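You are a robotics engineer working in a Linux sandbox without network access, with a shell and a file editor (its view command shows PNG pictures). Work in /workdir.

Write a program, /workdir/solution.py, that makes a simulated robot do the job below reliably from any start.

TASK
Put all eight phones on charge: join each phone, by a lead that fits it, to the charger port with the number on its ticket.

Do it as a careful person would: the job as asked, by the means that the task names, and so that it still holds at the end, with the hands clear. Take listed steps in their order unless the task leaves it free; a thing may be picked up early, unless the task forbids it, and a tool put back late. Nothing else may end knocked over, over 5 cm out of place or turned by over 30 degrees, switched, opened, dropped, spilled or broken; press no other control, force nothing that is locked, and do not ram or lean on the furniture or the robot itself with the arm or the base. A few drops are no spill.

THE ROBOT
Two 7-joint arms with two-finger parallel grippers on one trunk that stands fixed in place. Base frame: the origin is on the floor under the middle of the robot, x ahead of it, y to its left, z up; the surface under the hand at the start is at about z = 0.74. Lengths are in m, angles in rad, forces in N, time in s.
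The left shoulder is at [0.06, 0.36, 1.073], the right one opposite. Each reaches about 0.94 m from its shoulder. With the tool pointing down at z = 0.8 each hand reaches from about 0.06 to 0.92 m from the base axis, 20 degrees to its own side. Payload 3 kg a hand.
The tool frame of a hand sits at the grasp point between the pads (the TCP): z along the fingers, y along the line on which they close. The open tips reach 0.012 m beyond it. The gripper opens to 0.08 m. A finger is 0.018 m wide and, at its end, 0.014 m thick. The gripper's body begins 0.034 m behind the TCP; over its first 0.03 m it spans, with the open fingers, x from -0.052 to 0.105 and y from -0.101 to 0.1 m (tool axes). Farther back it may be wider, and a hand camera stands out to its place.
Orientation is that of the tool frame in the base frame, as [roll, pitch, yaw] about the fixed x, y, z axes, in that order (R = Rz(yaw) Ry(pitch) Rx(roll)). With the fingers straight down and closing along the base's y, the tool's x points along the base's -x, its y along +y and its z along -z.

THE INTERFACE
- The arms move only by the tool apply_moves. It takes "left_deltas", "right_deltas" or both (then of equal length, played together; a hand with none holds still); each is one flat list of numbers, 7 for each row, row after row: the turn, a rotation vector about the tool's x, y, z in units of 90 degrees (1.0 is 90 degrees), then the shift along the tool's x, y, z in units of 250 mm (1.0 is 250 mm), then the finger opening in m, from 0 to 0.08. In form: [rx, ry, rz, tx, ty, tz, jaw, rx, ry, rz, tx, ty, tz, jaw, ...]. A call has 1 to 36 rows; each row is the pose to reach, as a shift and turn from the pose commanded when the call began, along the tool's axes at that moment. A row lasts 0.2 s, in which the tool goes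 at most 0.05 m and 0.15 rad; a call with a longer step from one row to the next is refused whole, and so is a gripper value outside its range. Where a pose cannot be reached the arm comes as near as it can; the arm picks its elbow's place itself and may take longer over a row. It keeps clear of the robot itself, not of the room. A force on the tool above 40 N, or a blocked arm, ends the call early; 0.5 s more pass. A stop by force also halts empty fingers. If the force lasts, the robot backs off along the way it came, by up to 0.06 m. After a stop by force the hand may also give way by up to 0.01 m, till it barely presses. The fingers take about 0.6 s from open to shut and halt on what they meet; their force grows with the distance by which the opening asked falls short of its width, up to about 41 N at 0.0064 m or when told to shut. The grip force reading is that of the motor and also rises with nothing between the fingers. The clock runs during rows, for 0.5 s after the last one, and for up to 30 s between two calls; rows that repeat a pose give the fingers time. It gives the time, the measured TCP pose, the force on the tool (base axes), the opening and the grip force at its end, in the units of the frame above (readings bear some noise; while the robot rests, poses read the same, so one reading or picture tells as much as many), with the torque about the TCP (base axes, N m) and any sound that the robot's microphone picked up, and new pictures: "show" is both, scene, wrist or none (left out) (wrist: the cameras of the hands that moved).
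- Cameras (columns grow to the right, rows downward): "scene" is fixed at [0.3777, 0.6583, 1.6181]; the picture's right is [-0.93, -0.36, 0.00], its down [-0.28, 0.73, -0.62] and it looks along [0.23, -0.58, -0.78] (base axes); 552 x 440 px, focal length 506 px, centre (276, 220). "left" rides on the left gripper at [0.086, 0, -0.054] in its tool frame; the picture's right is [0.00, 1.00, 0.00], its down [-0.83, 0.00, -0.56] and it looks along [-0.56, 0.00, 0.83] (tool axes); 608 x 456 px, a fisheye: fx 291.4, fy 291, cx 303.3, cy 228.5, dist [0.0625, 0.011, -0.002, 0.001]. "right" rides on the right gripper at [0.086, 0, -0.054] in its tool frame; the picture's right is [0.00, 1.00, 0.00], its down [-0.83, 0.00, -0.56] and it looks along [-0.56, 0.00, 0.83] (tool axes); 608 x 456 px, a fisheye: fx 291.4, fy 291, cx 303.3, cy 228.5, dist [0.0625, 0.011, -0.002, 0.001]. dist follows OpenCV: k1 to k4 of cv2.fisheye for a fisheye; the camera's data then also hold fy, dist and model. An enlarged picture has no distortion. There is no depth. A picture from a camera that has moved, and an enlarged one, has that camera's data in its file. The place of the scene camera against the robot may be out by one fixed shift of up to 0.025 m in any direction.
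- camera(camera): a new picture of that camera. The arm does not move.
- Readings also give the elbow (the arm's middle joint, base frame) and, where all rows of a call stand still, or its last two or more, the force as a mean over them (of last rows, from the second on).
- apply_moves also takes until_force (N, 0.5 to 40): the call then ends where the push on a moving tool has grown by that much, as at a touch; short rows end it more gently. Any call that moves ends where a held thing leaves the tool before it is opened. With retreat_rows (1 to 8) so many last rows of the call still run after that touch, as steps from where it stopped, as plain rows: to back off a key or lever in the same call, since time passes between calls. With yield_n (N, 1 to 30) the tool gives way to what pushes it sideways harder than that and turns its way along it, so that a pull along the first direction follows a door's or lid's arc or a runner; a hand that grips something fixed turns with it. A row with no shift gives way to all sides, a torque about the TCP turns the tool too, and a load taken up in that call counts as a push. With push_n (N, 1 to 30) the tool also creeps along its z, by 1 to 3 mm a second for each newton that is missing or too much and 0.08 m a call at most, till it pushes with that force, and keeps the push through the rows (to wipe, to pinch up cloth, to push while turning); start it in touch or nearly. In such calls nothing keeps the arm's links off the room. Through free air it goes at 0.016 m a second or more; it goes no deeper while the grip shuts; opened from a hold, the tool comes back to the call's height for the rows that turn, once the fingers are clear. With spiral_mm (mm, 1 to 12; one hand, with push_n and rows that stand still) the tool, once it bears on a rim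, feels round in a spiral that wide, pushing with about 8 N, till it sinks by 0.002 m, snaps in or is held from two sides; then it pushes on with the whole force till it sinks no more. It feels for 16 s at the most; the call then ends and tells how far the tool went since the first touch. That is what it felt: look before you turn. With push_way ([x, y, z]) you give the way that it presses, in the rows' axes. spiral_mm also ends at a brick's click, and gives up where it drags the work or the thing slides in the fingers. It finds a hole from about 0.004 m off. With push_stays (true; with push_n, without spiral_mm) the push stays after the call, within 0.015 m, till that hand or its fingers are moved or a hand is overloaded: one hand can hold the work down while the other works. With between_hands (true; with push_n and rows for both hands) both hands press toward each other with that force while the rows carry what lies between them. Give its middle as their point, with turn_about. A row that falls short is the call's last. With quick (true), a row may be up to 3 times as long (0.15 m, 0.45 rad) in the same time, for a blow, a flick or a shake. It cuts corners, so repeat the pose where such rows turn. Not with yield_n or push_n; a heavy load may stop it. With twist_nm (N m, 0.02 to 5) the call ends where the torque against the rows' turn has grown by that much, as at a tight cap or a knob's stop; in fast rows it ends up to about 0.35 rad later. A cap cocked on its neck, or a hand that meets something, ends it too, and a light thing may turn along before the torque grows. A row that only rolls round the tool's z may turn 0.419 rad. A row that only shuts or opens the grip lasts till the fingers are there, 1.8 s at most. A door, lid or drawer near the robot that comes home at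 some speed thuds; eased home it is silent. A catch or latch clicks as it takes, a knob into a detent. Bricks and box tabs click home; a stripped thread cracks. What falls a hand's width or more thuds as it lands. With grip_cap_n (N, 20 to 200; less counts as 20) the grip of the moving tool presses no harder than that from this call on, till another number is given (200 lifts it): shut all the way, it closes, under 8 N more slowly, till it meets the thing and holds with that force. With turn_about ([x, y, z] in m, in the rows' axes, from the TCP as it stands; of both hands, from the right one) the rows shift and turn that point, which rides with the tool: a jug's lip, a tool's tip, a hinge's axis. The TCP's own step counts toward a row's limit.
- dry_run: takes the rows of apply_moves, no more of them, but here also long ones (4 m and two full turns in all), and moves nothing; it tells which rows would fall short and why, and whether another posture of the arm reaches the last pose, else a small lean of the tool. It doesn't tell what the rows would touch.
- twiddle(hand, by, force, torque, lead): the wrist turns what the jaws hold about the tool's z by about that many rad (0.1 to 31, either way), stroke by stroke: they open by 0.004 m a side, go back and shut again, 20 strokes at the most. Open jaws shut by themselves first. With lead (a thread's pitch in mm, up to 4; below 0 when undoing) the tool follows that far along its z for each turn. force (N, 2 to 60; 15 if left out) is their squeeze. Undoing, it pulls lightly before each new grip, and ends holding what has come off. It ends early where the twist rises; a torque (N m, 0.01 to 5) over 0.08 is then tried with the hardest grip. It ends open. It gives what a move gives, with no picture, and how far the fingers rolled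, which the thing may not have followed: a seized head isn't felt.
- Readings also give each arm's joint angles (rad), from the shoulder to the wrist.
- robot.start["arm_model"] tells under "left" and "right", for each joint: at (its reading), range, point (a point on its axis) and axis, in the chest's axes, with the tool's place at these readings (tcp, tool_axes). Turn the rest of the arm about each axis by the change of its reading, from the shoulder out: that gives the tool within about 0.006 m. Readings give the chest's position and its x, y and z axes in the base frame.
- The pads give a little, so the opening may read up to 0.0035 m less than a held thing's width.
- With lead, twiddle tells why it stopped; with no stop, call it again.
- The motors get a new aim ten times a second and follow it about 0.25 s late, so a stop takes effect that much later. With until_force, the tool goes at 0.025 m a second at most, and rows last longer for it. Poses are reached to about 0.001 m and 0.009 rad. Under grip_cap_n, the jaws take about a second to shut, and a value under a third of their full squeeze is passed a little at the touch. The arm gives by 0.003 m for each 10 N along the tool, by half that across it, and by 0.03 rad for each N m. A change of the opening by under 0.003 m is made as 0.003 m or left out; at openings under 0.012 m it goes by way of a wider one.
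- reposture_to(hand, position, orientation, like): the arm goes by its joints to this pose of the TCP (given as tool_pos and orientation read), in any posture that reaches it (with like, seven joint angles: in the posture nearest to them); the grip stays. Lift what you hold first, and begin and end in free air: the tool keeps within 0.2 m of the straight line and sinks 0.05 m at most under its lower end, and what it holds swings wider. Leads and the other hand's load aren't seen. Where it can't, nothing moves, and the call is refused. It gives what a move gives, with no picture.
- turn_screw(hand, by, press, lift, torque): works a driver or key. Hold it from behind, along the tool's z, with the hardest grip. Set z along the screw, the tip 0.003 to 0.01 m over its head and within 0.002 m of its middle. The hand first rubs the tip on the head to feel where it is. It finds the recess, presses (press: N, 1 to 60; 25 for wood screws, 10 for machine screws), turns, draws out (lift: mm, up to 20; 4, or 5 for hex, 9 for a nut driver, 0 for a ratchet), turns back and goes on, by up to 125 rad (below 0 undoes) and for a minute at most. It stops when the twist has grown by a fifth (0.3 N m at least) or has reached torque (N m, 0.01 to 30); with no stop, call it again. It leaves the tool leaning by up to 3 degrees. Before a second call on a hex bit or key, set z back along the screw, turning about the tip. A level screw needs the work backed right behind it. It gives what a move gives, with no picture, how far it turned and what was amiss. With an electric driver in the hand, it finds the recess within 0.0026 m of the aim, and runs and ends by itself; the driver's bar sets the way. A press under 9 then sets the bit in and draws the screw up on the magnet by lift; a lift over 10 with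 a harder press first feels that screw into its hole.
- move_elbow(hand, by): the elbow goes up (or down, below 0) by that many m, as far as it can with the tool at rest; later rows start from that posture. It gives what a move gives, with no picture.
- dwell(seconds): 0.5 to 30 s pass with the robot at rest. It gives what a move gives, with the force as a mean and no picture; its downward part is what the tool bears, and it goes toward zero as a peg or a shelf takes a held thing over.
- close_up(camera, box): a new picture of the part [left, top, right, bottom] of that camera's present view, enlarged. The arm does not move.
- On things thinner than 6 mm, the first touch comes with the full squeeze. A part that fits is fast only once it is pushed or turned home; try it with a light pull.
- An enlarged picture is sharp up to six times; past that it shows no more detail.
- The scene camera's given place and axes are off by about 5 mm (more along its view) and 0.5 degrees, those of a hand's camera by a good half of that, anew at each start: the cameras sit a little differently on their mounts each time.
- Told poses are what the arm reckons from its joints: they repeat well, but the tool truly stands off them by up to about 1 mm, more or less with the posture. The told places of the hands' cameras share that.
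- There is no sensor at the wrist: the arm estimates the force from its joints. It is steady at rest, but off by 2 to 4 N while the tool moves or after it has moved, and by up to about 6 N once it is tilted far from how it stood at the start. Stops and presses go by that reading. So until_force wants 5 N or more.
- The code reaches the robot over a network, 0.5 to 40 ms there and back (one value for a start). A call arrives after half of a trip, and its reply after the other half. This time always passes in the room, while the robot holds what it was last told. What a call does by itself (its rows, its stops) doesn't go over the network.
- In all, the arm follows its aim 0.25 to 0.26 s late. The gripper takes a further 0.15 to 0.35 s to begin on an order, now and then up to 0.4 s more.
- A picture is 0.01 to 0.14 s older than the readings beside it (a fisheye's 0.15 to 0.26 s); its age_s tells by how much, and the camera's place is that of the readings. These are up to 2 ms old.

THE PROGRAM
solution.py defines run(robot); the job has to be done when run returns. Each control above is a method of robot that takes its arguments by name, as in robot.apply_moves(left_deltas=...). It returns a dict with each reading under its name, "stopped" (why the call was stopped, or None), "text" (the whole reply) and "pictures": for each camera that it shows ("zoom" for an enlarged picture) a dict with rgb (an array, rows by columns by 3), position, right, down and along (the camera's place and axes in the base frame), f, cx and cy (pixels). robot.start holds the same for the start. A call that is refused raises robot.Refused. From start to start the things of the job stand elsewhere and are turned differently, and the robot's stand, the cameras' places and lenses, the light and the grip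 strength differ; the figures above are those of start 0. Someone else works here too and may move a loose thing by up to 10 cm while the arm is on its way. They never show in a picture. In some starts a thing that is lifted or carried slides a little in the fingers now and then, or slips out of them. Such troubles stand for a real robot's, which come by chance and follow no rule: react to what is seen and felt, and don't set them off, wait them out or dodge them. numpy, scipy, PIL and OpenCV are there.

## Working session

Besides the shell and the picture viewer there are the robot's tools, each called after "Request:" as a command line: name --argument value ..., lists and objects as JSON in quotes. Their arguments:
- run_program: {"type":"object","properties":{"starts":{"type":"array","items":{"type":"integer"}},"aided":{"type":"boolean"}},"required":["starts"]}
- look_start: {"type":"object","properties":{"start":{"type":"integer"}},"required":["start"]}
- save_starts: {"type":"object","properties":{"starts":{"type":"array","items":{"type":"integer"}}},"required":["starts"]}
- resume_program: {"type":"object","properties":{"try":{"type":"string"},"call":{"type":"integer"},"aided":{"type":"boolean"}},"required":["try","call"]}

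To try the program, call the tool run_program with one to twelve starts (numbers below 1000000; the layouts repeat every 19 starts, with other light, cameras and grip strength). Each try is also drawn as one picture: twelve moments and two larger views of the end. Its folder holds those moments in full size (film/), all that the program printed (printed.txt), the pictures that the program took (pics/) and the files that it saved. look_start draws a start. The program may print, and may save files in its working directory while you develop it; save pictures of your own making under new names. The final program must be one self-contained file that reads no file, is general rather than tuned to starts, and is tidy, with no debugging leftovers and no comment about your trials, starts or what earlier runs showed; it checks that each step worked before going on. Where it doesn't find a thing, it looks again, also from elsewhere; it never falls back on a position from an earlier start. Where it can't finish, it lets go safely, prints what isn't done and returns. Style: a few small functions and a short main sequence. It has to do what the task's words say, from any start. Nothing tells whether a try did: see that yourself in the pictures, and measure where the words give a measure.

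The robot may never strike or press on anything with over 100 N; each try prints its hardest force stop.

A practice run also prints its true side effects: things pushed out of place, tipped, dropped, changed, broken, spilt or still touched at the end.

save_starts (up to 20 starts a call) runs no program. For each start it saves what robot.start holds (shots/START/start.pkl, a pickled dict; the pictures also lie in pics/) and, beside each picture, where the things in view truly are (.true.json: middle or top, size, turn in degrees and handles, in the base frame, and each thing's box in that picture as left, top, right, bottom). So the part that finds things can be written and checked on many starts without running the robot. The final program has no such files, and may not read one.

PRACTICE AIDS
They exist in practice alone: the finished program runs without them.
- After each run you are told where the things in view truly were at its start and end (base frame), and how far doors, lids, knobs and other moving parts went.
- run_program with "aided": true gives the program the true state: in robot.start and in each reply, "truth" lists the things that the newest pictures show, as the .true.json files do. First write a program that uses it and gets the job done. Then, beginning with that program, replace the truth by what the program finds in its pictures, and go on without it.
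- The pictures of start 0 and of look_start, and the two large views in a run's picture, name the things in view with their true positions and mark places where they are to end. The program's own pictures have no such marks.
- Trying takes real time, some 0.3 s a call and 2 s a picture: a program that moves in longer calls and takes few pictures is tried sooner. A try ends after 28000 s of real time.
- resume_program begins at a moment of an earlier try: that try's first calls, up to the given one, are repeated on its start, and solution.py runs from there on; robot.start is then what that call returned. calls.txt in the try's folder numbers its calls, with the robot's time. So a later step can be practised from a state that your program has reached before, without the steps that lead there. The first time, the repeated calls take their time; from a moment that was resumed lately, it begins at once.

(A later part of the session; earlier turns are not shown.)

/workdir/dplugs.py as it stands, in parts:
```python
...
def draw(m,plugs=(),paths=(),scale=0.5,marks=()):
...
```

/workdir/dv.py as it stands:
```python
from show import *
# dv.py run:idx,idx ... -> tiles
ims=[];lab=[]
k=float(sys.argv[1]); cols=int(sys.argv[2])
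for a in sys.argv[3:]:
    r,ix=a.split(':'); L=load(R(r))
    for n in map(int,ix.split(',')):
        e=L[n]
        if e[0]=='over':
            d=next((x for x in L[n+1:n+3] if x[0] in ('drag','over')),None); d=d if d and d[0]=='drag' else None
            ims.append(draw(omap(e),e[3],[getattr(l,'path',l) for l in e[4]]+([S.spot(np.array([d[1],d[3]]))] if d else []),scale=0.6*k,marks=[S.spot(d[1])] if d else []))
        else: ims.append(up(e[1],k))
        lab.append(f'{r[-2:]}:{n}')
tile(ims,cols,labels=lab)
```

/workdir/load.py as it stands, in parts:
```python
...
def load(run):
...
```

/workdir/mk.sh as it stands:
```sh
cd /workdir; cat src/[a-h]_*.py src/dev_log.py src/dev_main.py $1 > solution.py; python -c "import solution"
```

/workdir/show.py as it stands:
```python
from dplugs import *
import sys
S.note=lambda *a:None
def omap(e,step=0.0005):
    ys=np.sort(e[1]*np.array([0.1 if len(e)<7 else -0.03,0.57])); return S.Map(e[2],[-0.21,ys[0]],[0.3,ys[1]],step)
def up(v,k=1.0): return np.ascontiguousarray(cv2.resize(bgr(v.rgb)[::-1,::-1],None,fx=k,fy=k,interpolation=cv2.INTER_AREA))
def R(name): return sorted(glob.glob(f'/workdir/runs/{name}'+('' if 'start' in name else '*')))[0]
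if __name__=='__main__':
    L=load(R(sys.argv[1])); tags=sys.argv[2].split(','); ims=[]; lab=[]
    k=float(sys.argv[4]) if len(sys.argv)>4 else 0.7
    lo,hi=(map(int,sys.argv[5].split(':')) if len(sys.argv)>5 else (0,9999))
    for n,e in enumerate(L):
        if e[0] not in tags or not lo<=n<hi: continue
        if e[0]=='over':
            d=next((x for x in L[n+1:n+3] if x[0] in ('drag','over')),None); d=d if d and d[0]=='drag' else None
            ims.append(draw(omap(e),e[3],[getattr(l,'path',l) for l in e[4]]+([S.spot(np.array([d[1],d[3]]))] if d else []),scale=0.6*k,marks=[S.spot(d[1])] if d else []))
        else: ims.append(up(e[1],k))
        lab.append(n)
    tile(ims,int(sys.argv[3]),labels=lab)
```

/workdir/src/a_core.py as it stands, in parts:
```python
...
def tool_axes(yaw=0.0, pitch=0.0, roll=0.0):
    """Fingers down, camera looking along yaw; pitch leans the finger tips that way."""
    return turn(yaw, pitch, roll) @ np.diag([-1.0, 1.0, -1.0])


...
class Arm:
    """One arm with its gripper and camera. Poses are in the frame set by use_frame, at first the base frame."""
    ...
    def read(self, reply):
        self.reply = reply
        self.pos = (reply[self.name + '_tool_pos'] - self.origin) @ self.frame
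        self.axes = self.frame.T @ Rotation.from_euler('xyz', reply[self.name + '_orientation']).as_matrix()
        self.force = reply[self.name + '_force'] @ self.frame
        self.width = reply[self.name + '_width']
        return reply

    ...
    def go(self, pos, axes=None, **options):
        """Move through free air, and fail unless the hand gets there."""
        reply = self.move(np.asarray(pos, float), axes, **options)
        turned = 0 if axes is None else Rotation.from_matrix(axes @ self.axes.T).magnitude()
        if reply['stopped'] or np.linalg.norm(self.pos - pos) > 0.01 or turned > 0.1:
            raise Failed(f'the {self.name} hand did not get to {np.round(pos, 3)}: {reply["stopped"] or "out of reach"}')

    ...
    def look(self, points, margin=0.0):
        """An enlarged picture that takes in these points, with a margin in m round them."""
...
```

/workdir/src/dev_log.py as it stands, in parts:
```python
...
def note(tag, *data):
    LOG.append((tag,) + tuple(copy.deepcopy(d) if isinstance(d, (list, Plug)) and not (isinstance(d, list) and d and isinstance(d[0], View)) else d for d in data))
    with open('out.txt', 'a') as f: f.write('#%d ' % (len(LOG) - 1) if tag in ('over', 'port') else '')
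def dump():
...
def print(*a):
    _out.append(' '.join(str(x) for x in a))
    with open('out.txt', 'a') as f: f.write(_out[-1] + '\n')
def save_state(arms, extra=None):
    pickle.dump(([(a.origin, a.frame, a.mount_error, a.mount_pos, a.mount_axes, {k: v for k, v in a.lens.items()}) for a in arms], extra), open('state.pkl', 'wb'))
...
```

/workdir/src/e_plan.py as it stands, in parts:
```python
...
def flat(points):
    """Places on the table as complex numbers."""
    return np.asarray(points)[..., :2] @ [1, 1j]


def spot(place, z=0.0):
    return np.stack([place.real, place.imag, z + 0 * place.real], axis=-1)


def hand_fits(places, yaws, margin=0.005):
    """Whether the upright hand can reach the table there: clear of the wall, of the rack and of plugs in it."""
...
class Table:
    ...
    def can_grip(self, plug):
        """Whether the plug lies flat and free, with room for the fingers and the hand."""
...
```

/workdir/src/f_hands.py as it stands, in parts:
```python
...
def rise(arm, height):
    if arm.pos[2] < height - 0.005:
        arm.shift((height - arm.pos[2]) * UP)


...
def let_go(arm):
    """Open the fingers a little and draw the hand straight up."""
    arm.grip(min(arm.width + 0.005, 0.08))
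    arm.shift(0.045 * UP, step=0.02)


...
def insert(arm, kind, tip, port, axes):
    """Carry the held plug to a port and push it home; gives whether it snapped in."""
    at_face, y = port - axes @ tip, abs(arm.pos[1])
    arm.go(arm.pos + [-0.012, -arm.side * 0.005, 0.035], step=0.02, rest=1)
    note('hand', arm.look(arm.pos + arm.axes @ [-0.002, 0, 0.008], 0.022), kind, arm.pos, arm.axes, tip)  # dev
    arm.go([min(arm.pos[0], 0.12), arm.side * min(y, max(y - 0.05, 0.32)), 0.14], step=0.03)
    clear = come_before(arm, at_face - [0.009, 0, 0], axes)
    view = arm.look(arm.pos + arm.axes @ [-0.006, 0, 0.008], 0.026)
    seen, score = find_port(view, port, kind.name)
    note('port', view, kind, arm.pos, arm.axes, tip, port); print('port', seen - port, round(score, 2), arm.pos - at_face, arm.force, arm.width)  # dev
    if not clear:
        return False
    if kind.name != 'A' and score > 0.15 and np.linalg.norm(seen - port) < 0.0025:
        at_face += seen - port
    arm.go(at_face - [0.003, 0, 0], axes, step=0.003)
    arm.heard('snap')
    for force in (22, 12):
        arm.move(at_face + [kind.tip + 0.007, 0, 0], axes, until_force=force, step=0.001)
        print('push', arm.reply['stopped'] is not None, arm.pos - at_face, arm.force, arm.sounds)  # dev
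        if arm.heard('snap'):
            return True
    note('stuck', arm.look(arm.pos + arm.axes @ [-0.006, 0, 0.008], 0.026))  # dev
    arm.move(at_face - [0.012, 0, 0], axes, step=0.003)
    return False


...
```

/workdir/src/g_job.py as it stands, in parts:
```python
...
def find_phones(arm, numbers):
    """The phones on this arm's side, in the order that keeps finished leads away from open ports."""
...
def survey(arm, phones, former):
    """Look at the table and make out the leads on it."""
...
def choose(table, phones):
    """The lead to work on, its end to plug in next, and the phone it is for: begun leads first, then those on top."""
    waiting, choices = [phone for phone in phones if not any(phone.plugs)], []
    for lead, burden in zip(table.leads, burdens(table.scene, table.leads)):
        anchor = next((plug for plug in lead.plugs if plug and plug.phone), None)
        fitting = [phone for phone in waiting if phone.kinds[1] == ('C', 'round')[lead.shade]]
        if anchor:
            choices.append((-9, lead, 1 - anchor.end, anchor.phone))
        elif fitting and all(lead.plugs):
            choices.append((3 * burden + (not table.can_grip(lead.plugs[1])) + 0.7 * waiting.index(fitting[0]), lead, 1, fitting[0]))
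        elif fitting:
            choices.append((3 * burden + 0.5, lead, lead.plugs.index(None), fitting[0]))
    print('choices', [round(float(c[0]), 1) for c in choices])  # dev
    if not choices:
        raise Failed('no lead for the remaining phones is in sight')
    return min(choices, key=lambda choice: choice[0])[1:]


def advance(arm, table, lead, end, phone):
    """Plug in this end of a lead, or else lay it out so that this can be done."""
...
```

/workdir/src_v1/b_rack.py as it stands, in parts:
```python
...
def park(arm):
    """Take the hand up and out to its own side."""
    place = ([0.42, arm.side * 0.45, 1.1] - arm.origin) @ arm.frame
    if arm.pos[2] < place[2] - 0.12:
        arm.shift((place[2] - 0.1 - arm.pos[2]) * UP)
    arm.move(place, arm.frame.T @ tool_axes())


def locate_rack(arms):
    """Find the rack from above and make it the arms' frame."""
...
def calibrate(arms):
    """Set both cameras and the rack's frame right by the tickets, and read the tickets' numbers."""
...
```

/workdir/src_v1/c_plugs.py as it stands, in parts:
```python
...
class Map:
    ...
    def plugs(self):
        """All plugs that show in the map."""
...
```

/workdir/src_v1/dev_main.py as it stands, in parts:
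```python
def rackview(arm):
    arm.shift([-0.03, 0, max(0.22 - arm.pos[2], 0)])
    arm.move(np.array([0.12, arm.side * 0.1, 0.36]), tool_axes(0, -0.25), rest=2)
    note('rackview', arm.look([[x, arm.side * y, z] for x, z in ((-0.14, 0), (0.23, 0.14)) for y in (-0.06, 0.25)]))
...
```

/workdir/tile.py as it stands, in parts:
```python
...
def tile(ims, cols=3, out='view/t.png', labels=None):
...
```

View /workdir/view/a.png

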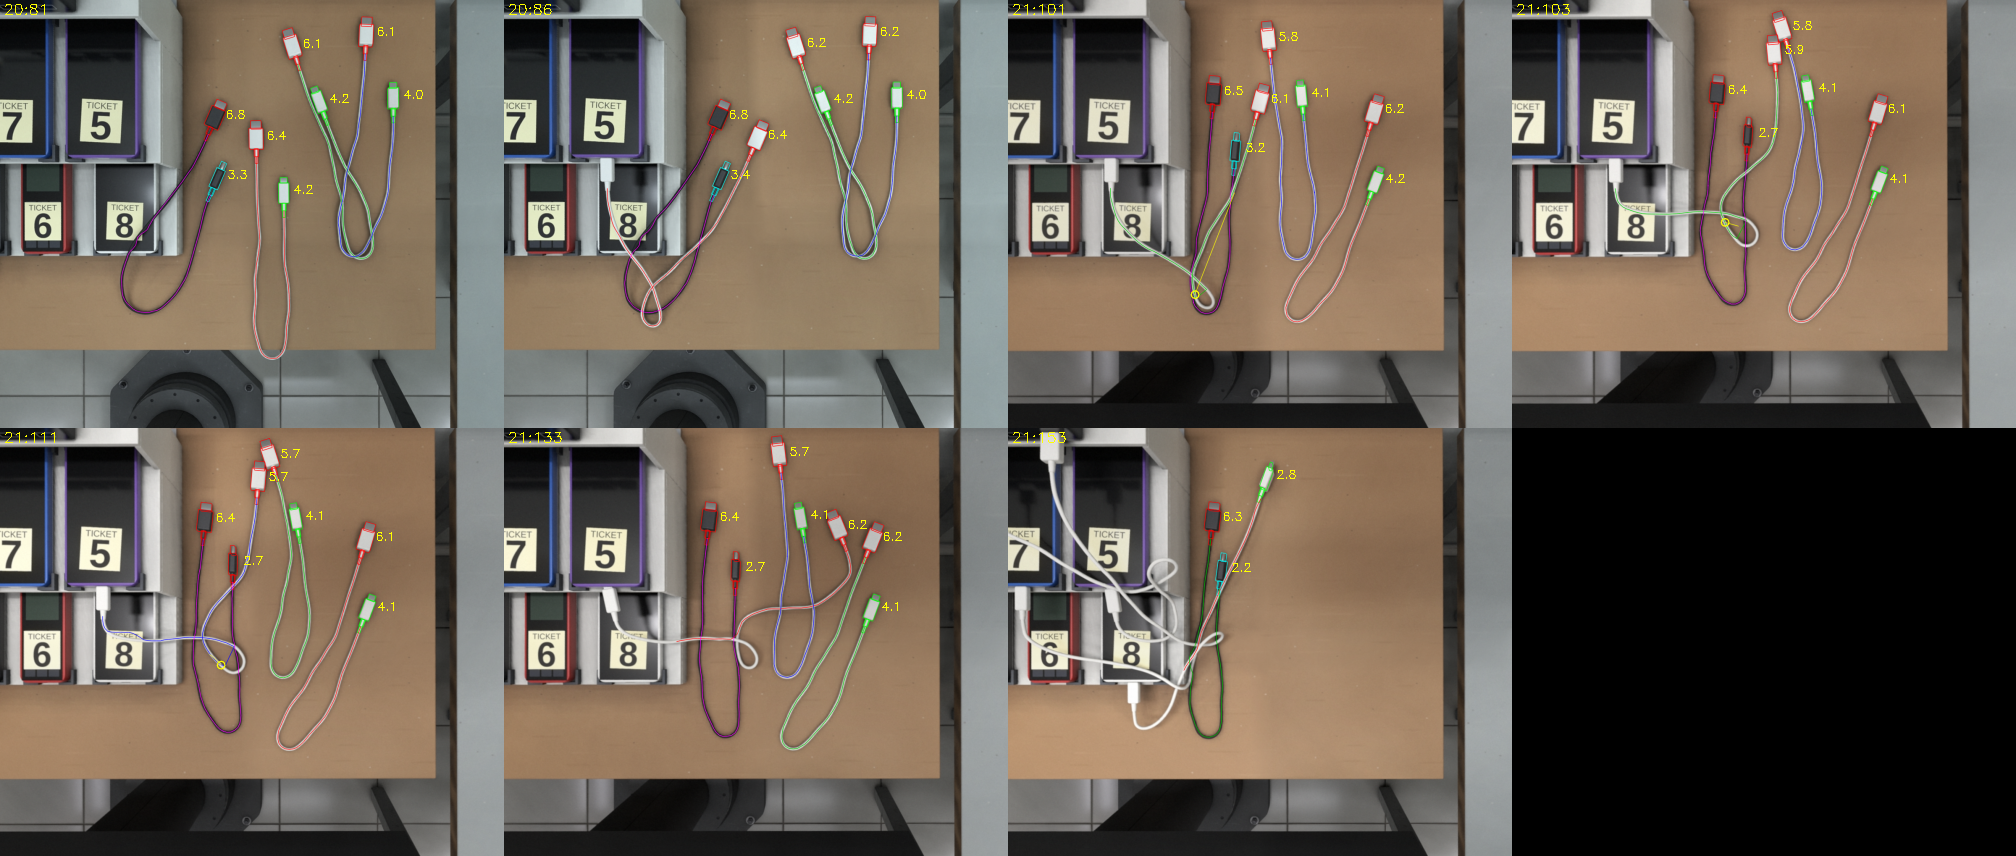

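```bash
cd /workdir
python - <<'E'
import re
p='/workdir/src/f_hands.py'; s=open(p).read()
s=s.replace("at_face + [kind.tip + 0.007, 0, 0]","at_face + [kind.tip + 0.012, 0, 0]")
open(p,'w').write(s)
E
cat > src/x_exp7.py <<'E'

def stereo(arm, plug, tag='pair'):
    arm.jaw = 0.03
    yaw = float(np.clip(plug.heading, -1.6, 1.6)); axes = tool_axes(yaw); views = []
    place = flat(plug.pos); out = 1j * np.exp(1j * yaw); out *= np.sign((out / (-1 + 1j * arm.side)).real)
    z = 0.06 if hand_fits(place, yaw) else 0.085
    arm.go(spot(place, 0.16), axes)
    for p in (place, place + 0.09 * out):
        arm.go(spot(p, z), axes, rest=2); views.append(arm.look(plug.pos, 0.04))
    note(tag, views[0], views[1], plug)
    rise(arm, 0.16)

def run(robot):
    try:
        arms = [Arm(robot, 'left'), Arm(robot, 'right')]
        locate_rack(arms); numbers = calibrate(arms); save_state(arms, numbers)
        for arm in arms[::-1]:
            phones = find_phones(arm, numbers); leads = []; seen2 = 0
            for _ in range(5):
                table = survey(arm, phones, leads); leads = table.leads
                try:
                    lead, end, phone = choose(table, phones)
                    if any(phone.plugs):
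                        if lead.plugs[end]: stereo(arm, lead.plugs[end]); print('second', lead.plugs[end].kind, lead.plugs[end].pos, lead.plugs[end].heading, table.can_grip(lead.plugs[end]))
                        break
                    advance(arm, table, lead, end, phone)
                except Failed as failure:
                    print(f'{failure}; looking again'); let_go(arm)
            rackview(arm); park(arm)
    finally: dump()
E
sed -i 's/(not table.can_grip(lead.plugs\[1\])) + 0.7 \* waiting.index(fitting\[0\]), lead, 1, fitting/(not table.can_grip(lead.plugs[0])) + 0.7 * waiting.index(fitting[0]), lead, 0, fitting/' src/g_job.py; grep -n "lead, 0, fitting" src/g_job.py | cut -c1-60; sh mk.sh src/x_exp7.py
```

```text
63:            choices.append((3 * burden + (not table.can_g
```

Request:
run_program --starts '[0,1,2,3,4,5,6,7]'

```text
start 0: the program ran to its end; ended at 173 s after 129 calls; force stops 0; side effects: none; picture: runs/017_start0/film.png
truly, at the start (base frame, m): short white lead middle [0.493, 0.303, 0.742]; white usb a plug middle [0.651, 0.277, 0.744], turned -104.0 degrees; white usb c plug middle [0.578, 0.262, 0.743], turned -104.0 degrees; short white lead middle [0.606, -0.263, 0.743]; white usb a plug middle [0.757, -0.306, 0.744], turned -107.0 degrees; white usb c plug middle [0.684, -0.316, 0.743], turned -107.0 degrees; short black lead middle [0.517, 0.392, 0.742]; black usb a plug middle [0.677, 0.391, 0.744], turned -95.0 degrees; black round plug middle [0.609, 0.365, 0.745], turned -95.0 degrees; short white lead middle [0.598, -0.329, 0.742]; white usb a plug middle [0.75, -0.38, 0.744], turned -113.0 degrees; white usb c plug middle [0.676, -0.383, 0.743], turned -113.0 degrees; short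 white lead middle [0.629, 0.41, 0.743]; white usb a plug middle [0.777, 0.359, 0.744], turned -109.0 degrees; white usb c plug middle [0.704, 0.351, 0.743], turned -109.0 degrees; short black lead middle [0.481, -0.249, 0.742]
truly, at the end (base frame, m): short white lead middle [0.577, 0.091, 0.799]; white usb a plug middle [0.735, -0.009, 0.876], turned -90.0 degrees; white usb c plug middle [0.595, 0.249, 0.746], turned 134.0 degrees; short white lead middle [0.606, -0.263, 0.743]; white usb a plug middle [0.757, -0.306, 0.744], turned -107.0 degrees; white usb c plug middle [0.684, -0.316, 0.743], turned -107.0 degrees; short black lead middle [0.517, 0.392, 0.742]; black usb a plug middle [0.677, 0.391, 0.744], turned -95.0 degrees; black round plug middle [0.609, 0.365, 0.745], turned -95.0 degrees; short white lead middle [0.598, -0.329, 0.742]; white usb a plug middle [0.75, -0.38, 0.744], turned -113.0 degrees; white usb c plug middle [0.677, -0.381, 0.743], turned -114.0 degrees; short white lead middle [0.629, 0.41, 0.743]; white usb a plug middle [0.777, 0.359, 0.744], turned -109.0 degrees; white usb c plug middle [0.704, 0.351, 0.743], turned -109.0 degrees; short black lead middle [0.481, -0.249, 0.742]

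start 1: the program ran to its end; ended at 196 s after 146 calls; force stops 0; side effects: none; picture: runs/017_start1/film.png
truly, at the start (base frame, m): short white lead middle [0.6, 0.298, 0.743]; white usb a plug middle [0.76, 0.283, 0.744], turned -98.0 degrees; white usb c plug middle [0.689, 0.3, 0.745], turned -85.0 degrees; short white lead middle [0.55, -0.315, 0.742]; white usb a plug middle [0.708, -0.3, 0.744], turned -89.0 degrees; white usb c plug middle [0.643, -0.332, 0.743], turned -89.0 degrees; short black lead middle [0.496, 0.385, 0.741]; black usb a plug middle [0.648, 0.421, 0.744], turned -82.0 degrees; black round plug middle [0.595, 0.384, 0.745], turned -84.0 degrees; short white lead middle [0.67, -0.429, 0.742]; white usb a plug middle [0.832, -0.431, 0.744], turned -92.0 degrees; white usb c plug middle [0.756, -0.463, 0.743], turned -89.0 degrees; short white lead middle [0.632, 0.372, 0.742]; white usb a plug middle [0.792, 0.368, 0.744], turned -96.0 degrees; white usb c plug middle [0.722, 0.344, 0.743], turned -96.0 degrees; short black lead middle [0.588, -0.198, 0.754]
truly, at the end (base frame, m): short white lead middle [0.6, 0.298, 0.743]; white usb a plug middle [0.76, 0.283, 0.744], turned -98.0 degrees; white usb c plug middle [0.689, 0.3, 0.745], turned -85.0 degrees; short white lead middle [0.627, -0.146, 0.796]; white usb a plug middle [0.785, -0.041, 0.876], turned -90.0 degrees; white usb c plug middle [0.627, -0.323, 0.743], turned -151.0 degrees; short black lead middle [0.65, 0.167, 0.79]; black usb a plug middle [0.785, 0.055, 0.876], turned -90.0 degrees; black round plug middle [0.626, 0.358, 0.745], turned -84.0 degrees; short white lead middle [0.67, -0.429, 0.742]; white usb a plug middle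 [0.832, -0.431, 0.744], turned -92.0 degrees; white usb c plug middle [0.756, -0.463, 0.743], turned -89.0 degrees; short white lead middle [0.632, 0.369, 0.742]; white usb a plug middle [0.792, 0.368, 0.744], turned -96.0 degrees; white usb c plug middle [0.723, 0.343, 0.743], turned -91.0 degrees; short black lead middle [0.588, -0.198, 0.754]

start 2: the program ran to its end; ended at 194 s after 146 calls; force stops 1, the hardest at 40 N; side effects: none; picture: runs/017_start2/film.png
truly, at the start (base frame, m): short white lead middle [0.449, 0.317, 0.744]; white usb a plug middle [0.608, 0.315, 0.744], turned -93.0 degrees; white usb c plug middle [0.539, 0.29, 0.744], turned -95.0 degrees; short white lead middle [0.396, -0.32, 0.743]; white usb a plug middle [0.556, -0.298, 0.744], turned -83.0 degrees; white usb c plug middle [0.487, -0.333, 0.743], turned -88.0 degrees; short black lead middle [0.368, 0.449, 0.742]; black usb a plug middle [0.525, 0.42, 0.744], turned -105.0 degrees; black round plug middle [0.454, 0.406, 0.745], turned -105.0 degrees; short white lead middle [0.469, -0.333, 0.742]; white usb a plug middle [0.628, -0.305, 0.744], turned -85.0 degrees; white usb c plug middle [0.559, -0.345, 0.743], turned -82.0 degrees; short white lead middle [0.419, 0.343, 0.744]; white usb a plug middle [0.568, 0.379, 0.744], turned -90.0 degrees; white usb c plug middle [0.52, 0.335, 0.745], turned -81.0 degrees; short black lead middle [0.403, -0.238, 0.742]
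truly, at the end (base frame, m): short white lead middle [0.449, 0.315, 0.744]; white usb a plug middle [0.608, 0.315, 0.744], turned -93.0 degrees; white usb c plug middle [0.539, 0.29, 0.744], turned -95.0 degrees; short white lead middle [0.292, -0.4, 0.742]; white usb a plug middle [0.419, -0.312, 0.745], turned -54.0 degrees; white usb c plug middle [0.378, -0.351, 0.745], turned -55.0 degrees; short black lead middle [0.468, 0.179, 0.79]; black usb a plug middle [0.585, 0.055, 0.876], turned -90.0 degrees; black round plug middle [0.472, 0.377, 0.747], turned -92.0 degrees; short white lead middle [0.465, -0.339, 0.742]; white usb a plug middle [0.624, -0.305, 0.744], turned -84.0 degrees; white usb c plug middle [0.555, -0.346, 0.743], turned -81.0 degrees; short white lead middle [0.421, 0.338, 0.744]; white usb a plug middle [0.571, 0.379, 0.744], turned -88.0 degrees; white usb c plug middle [0.52, 0.335, 0.745], turned -81.0 degrees; short black lead middle [0.403, -0.238, 0.742]

start 3: the program ran to its end; ended at 219 s after 163 calls; force stops 0; side effects: none; picture: runs/017_start3/film.png
truly, at the start (base frame, m): short white lead middle [0.442, 0.242, 0.742]; white usb a plug middle [0.601, 0.223, 0.744], turned -112.0 degrees; white usb c plug middle [0.527, 0.219, 0.743], turned -112.0 degrees; short white lead middle [0.594, -0.363, 0.746]; white usb a plug middle [0.73, -0.289, 0.744], turned -61.0 degrees; white usb c plug middle [0.688, -0.35, 0.743], turned -61.0 degrees; short black lead middle [0.522, 0.415, 0.739]; black usb a plug middle [0.674, 0.369, 0.744], turned -112.0 degrees; black round plug middle [0.602, 0.364, 0.745], turned -112.0 degrees; short white lead middle [0.444, -0.384, 0.742]; white usb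 a plug middle [0.6, -0.415, 0.744], turned -106.0 degrees; white usb c plug middle [0.527, -0.427, 0.743], turned -106.0 degrees; short white lead middle [0.409, 0.31, 0.742]; white usb a plug middle [0.567, 0.287, 0.744], turned -103.0 degrees; white usb c plug middle [0.495, 0.271, 0.743], turned -103.0 degrees; short black lead middle [0.456, -0.276, 0.742]
truly, at the end (base frame, m): short white lead middle [0.442, 0.241, 0.742]; white usb a plug middle [0.601, 0.223, 0.744], turned -109.0 degrees; white usb c plug middle [0.527, 0.219, 0.743], turned -112.0 degrees; short white lead middle [0.563, -0.215, 0.798]; white usb a plug middle [0.685, -0.091, 0.876], turned -90.0 degrees; white usb c plug middle [0.583, -0.419, 0.745], turned -174.0 degrees; short black lead middle [0.522, 0.415, 0.739]; black usb a plug middle [0.674, 0.369, 0.744], turned -112.0 degrees; black round plug middle [0.602, 0.364, 0.745], turned -112.0 degrees; short white lead middle [0.452, -0.368, 0.742]; white usb a plug middle [0.605, -0.403, 0.744], turned -116.0 degrees; white usb c plug middle [0.542, -0.387, 0.743], turned -100.0 degrees; short white lead middle [0.538, 0.061, 0.801]; white usb a plug middle [0.685, -0.059, 0.876], turned -90.0 degrees; white usb c plug middle [0.538, 0.247, 0.746], turned 164.0 degrees; short black lead middle [0.456, -0.276, 0.742]

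start 4: the program ran to its end; ended at 198 s after 146 calls; force stops 0; side effects: none; picture: runs/017_start4/film.png
truly, at the start (base frame, m): short white lead middle [0.578, 0.245, 0.745]; white usb a plug middle [0.729, 0.213, 0.744], turned -101.0 degrees; white usb c plug middle [0.657, 0.195, 0.743], turned -101.0 degrees; short white lead middle [0.546, -0.281, 0.742]; white usb a plug middle [0.701, -0.314, 0.744], turned -106.0 degrees; white usb c plug middle [0.629, -0.326, 0.743], turned -106.0 degrees; short black lead middle [0.424, 0.429, 0.742]; black usb a plug middle [0.578, 0.389, 0.744], turned -109.0 degrees; black round plug middle [0.507, 0.381, 0.745], turned -109.0 degrees; short white lead middle [0.488, -0.346, 0.742]; white usb a plug middle [0.643, -0.382, 0.744], turned -108.0 degrees; white usb c plug middle [0.57, -0.392, 0.743], turned -108.0 degrees; short white lead middle [0.573, 0.297, 0.742]; white usb a plug middle [0.711, 0.378, 0.744], turned -64.0 degrees; white usb c plug middle [0.665, 0.32, 0.743], turned -65.0 degrees; short black lead middle [0.431, -0.269, 0.743]
truly, at the end (base frame, m): short white lead middle [0.513, 0.062, 0.802]; white usb a plug middle [0.685, -0.009, 0.876], turned -90.0 degrees; white usb c plug middle [0.504, 0.209, 0.746], turned 142.0 degrees; short white lead middle [0.546, -0.281, 0.742]; white usb a plug middle [0.701, -0.314, 0.744], turned -106.0 degrees; white usb c plug middle [0.629, -0.326, 0.743], turned -106.0 degrees; short black lead middle [0.424, 0.429, 0.742]; black usb a plug middle [0.578, 0.389, 0.744], turned -109.0 degrees; black round plug middle [0.507, 0.381, 0.745], turned -109.0 degrees; short white lead middle [0.562, -0.174, 0.796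]; white usb a plug middle [0.685, -0.041, 0.876], turned -90.0 degrees; white usb c plug middle [0.578, -0.369, 0.744], turned -168.0 degrees; short white lead middle [0.561, 0.32, 0.742]; white usb a plug middle [0.711, 0.378, 0.744], turned -65.0 degrees; white usb c plug middle [0.652, 0.322, 0.743], turned -81.0 degrees; short black lead middle [0.431, -0.269, 0.743]

start 5: the program ran to its end; ended at 170 s after 129 calls; force stops 0; side effects: none; picture: runs/017_start5/film.png
truly, at the start (base frame, m): short white lead middle [0.539, 0.265, 0.743]; white usb a plug middle [0.672, 0.254, 0.744], turned -69.0 degrees; white usb c plug middle [0.622, 0.2, 0.743], turned -69.0 degrees; short white lead middle [0.513, -0.237, 0.752]; white usb a plug middle [0.666, -0.276, 0.744], turned -110.0 degrees; white usb c plug middle [0.593, -0.283, 0.743], turned -110.0 degrees; short black lead middle [0.531, 0.423, 0.742]; black usb a plug middle [0.69, 0.42, 0.744], turned -96.0 degrees; black round plug middle [0.622, 0.395, 0.745], turned -96.0 degrees; short white lead middle [0.475, -0.328, 0.742]; white usb a plug middle [0.635, -0.329, 0.744], turned -95.0 degrees; white usb c plug middle [0.566, -0.355, 0.743], turned -95.0 degrees; short white lead middle [0.373, 0.389, 0.742]; white usb a plug middle [0.526, 0.344, 0.744], turned -112.0 degrees; white usb c plug middle [0.453, 0.338, 0.743], turned -112.0 degrees; short black lead middle [0.349, -0.202, 0.741]
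truly, at the end (base frame, m): short white lead middle [0.541, 0.26, 0.743]; white usb a plug middle [0.672, 0.254, 0.744], turned -69.0 degrees; white usb c plug middle [0.624, 0.199, 0.743], turned -64.0 degrees; short white lead middle [0.513, -0.237, 0.752]; white usb a plug middle [0.666, -0.276, 0.744], turned -110.0 degrees; white usb c plug middle [0.593, -0.283, 0.743], turned -110.0 degrees; short black lead middle [0.531, 0.423, 0.742]; black usb a plug middle [0.69, 0.42, 0.744], turned -96.0 degrees; black round plug middle [0.622, 0.395, 0.745], turned -96.0 degrees; short white lead middle [0.475, -0.328, 0.742]; white usb a plug middle [0.635, -0.329, 0.744], turned -95.0 degrees; white usb c plug middle [0.566, -0.355, 0.743], turned -95.0 degrees; short white lead middle [0.496, 0.112, 0.801]; white usb a plug middle [0.635, -0.009, 0.876], turned -90.0 degrees; white usb c plug middle [0.488, 0.304, 0.747], turned 173.0 degrees; short black lead middle [0.349, -0.202, 0.741]

start 6: the program ran to its end; ended at 171 s after 129 calls; force stops 0; side effects: none; picture: runs/017_start6/film.png
truly, at the start (base frame, m): short white lead middle [0.439, 0.213, 0.743]; white usb a plug middle [0.597, 0.236, 0.744], turned -86.0 degrees; white usb c plug middle [0.533, 0.203, 0.743], turned -88.0 degrees; short white lead middle [0.508, -0.329, 0.742]; white usb a plug middle [0.664, -0.347, 0.744], turned -119.0 degrees; white usb c plug middle [0.59, -0.343, 0.743], turned -119.0 degrees; short black lead middle [0.392, 0.379, 0.742]; black usb a plug middle [0.548, 0.345, 0.744], turned -107.0 degrees; black round plug middle [0.476, 0.333, 0.745], turned -107.0 degrees; short white lead middle [0.403, -0.424, 0.742]; white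 usb a plug middle [0.562, -0.412, 0.744], turned -91.0 degrees; white usb c plug middle [0.495, -0.443, 0.743], turned -91.0 degrees; short white lead middle [0.492, 0.262, 0.743]; white usb a plug middle [0.64, 0.327, 0.744], turned -71.0 degrees; white usb c plug middle [0.583, 0.274, 0.743], turned -71.0 degrees; short black lead middle [0.34, -0.308, 0.741]
truly, at the end (base frame, m): short white lead middle [0.44, 0.212, 0.743]; white usb a plug middle [0.597, 0.236, 0.744], turned -86.0 degrees; white usb c plug middle [0.533, 0.202, 0.743], turned -86.0 degrees; short white lead middle [0.508, -0.329, 0.742]; white usb a plug middle [0.664, -0.347, 0.744], turned -119.0 degrees; white usb c plug middle [0.59, -0.343, 0.743], turned -119.0 degrees; short black lead middle [0.517, 0.115, 0.79]; black usb a plug middle [0.635, 0.005, 0.876], turned -90.0 degrees; black round plug middle [0.525, 0.292, 0.747], turned -6.0 degrees; short white lead middle [0.507, -0.221, 0.797]; white usb a plug middle [0.635, -0.091, 0.876], turned -90.0 degrees; white usb c plug middle [0.513, -0.416, 0.743], turned -173.0 degrees; short white lead middle [0.493, 0.26, 0.743]; white usb a plug middle [0.64, 0.326, 0.744], turned -70.0 degrees; white usb c plug middle [0.584, 0.274, 0.743], turned -70.0 degrees; short black lead middle [0.34, -0.308, 0.741]

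start 7: the program ran to its end; ended at 175 s after 129 calls; force stops 0; side effects: none; picture: runs/017_start7/film.png
truly, at the start (base frame, m): short white lead middle [0.675, 0.291, 0.743]; white usb a plug middle [0.832, 0.325, 0.744], turned -84.0 degrees; white usb c plug middle [0.768, 0.286, 0.743], turned -84.0 degrees; short white lead middle [0.635, -0.35, 0.742]; white usb a plug middle [0.774, -0.273, 0.744], turned -65.0 degrees; white usb c plug middle [0.728, -0.328, 0.743], turned -69.0 degrees; short black lead middle [0.632, 0.405, 0.743]; black usb a plug middle [0.793, 0.414, 0.744], turned -91.0 degrees; black round plug middle [0.723, 0.385, 0.745], turned -93.0 degrees; short white lead middle [0.567, -0.393, 0.743]; white usb a plug middle [0.722, -0.368, 0.744], turned -81.0 degrees; white usb c plug middle [0.663, -0.403, 0.743], turned -86.0 degrees; short white lead middle [0.566, 0.379, 0.743]; white usb a plug middle [0.721, 0.345, 0.744], turned -104.0 degrees; white usb c plug middle [0.65, 0.331, 0.743], turned -106.0 degrees; short black lead middle [0.554, -0.25, 0.742]
truly, at the end (base frame, m): short white lead middle [0.683, 0.271, 0.745]; white usb a plug middle [0.831, 0.325, 0.744], turned -82.0 degrees; white usb c plug middle [0.773, 0.288, 0.743], turned -87.0 degrees; short white lead middle [0.635, -0.35, 0.742]; white usb a plug middle [0.774, -0.273, 0.744], turned -65.0 degrees; white usb c plug middle [0.728, -0.328, 0.743], turned -69.0 degrees; short black lead middle [0.673, 0.213, 0.765]; black usb a plug middle [0.734, 0.353, 0.745], turned -29.0 degrees; black round plug middle [0.715, 0.3, 0.748], turned -20.0 degrees; short white lead middle [0.567, -0.392, 0.743]; white usb a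 plug middle [0.723, -0.368, 0.744], turned -81.0 degrees; white usb c plug middle [0.663, -0.401, 0.743], turned -92.0 degrees; short white lead middle [0.654, 0.129, 0.797]; white usb a plug middle [0.785, -0.009, 0.876], turned -90.0 degrees; white usb c plug middle [0.678, 0.304, 0.743], turned 129.0 degrees; short black lead middle [0.554, -0.25, 0.742]
```

```bash
cd /workdir; for s in 0 1 2 3 4 5 6 7; do echo "--- $s"; grep -E '==|!!|\?\?|looking again|Not on|second' runs/017_start$s/out.txt | cut -c1-200 | sed 's/Kind(name=//; s/shade.*tip_height=[0-9.]*)//'; done
cat > d17.py <<'E'
from show import *
ims=[];lab=[];im2=[]
for s in range(8):
    L=load(R(f'017_start{s}'))
    for n,e in enumerate(L):
        if e[0]=='pair':
            o=[x for x in L[:n] if x[0]=='over'][-1]
            ims.append(draw(omap(o),o[3],[l.path for l in o[4]],scale=0.38)); lab.append(f'{s}:{n}')
            im2+= [up(e[1],0.45),up(e[2],0.45)]
tile(ims,5,labels=lab); os.rename('view/t.png','view/a.png')
tile(im2,8,labels=[l for l in lab for _ in (0,1)])
E
python d17.py
```

```text
--- 0
== in 5 0 88
second 'C',  [ 0.138  -0.3717  0.0035] -1.3412070576087585 False
== in 4 0 154
second 'C',  [0.0698 0.2748 0.0035] 0.7791118961015919 False
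--- 1
== in 5 0 111
second 'C',  [ 0.0527 -0.2989  0.0035] -1.0599517136435503 True
== in 2 0 174
second 'round',  [0.052  0.3822 0.005 ] 1.6613334246593183 False
--- 2
a cable offers no place to grip it; looking again
the right hand did not get to [-0.092 -0.191  0.16 ]: out of reach; looking again
the right hand did not get to [-0.034 -0.398  0.16 ]: out of reach; looking again
the right hand did not get to [-0.105 -0.186  0.16 ]: out of reach; looking again
== in 2 0 172
second 'round',  [0.0969 0.4019 0.005 ] 1.5687955793026127 False
--- 3
== in 5 0 134
second 'C',  [ 0.1081 -0.3443  0.0035] -1.476795960201668 False
== in 4 0 198
second 'C',  [0.0631 0.3238 0.0035] 1.2838237206129381 False
--- 4
== in 5 0 84
second 'C',  [ 0.1024 -0.3438  0.0035] -1.359562540315597 True
== in 4 0 178
second 'C',  [0.0304 0.2321 0.006 ] 0.8795887910232763 False
--- 5
== in 5 0 85
second 'C',  [ 0.0776 -0.3467  0.0035] -1.535278203500807 False
== in 4 0 150
second 'C',  [0.0633 0.3311 0.0035] 1.4463264280354347 False
--- 6
== in 5 0 84
second 'C',  [ 0.0871 -0.3422  0.0035] -1.448136400083908 True
== in 2 0 150
second 'round',  [0.1013 0.3662 0.005 ] 1.4641678685406792 False
--- 7
== in 5 0 88
second 'C',  [ 0.0417 -0.375   0.0035] -1.741828887947158 False
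== in 4 0 155
second 'C',  [0.1039 0.3291 0.0035] 0.6771204963499575 True
```

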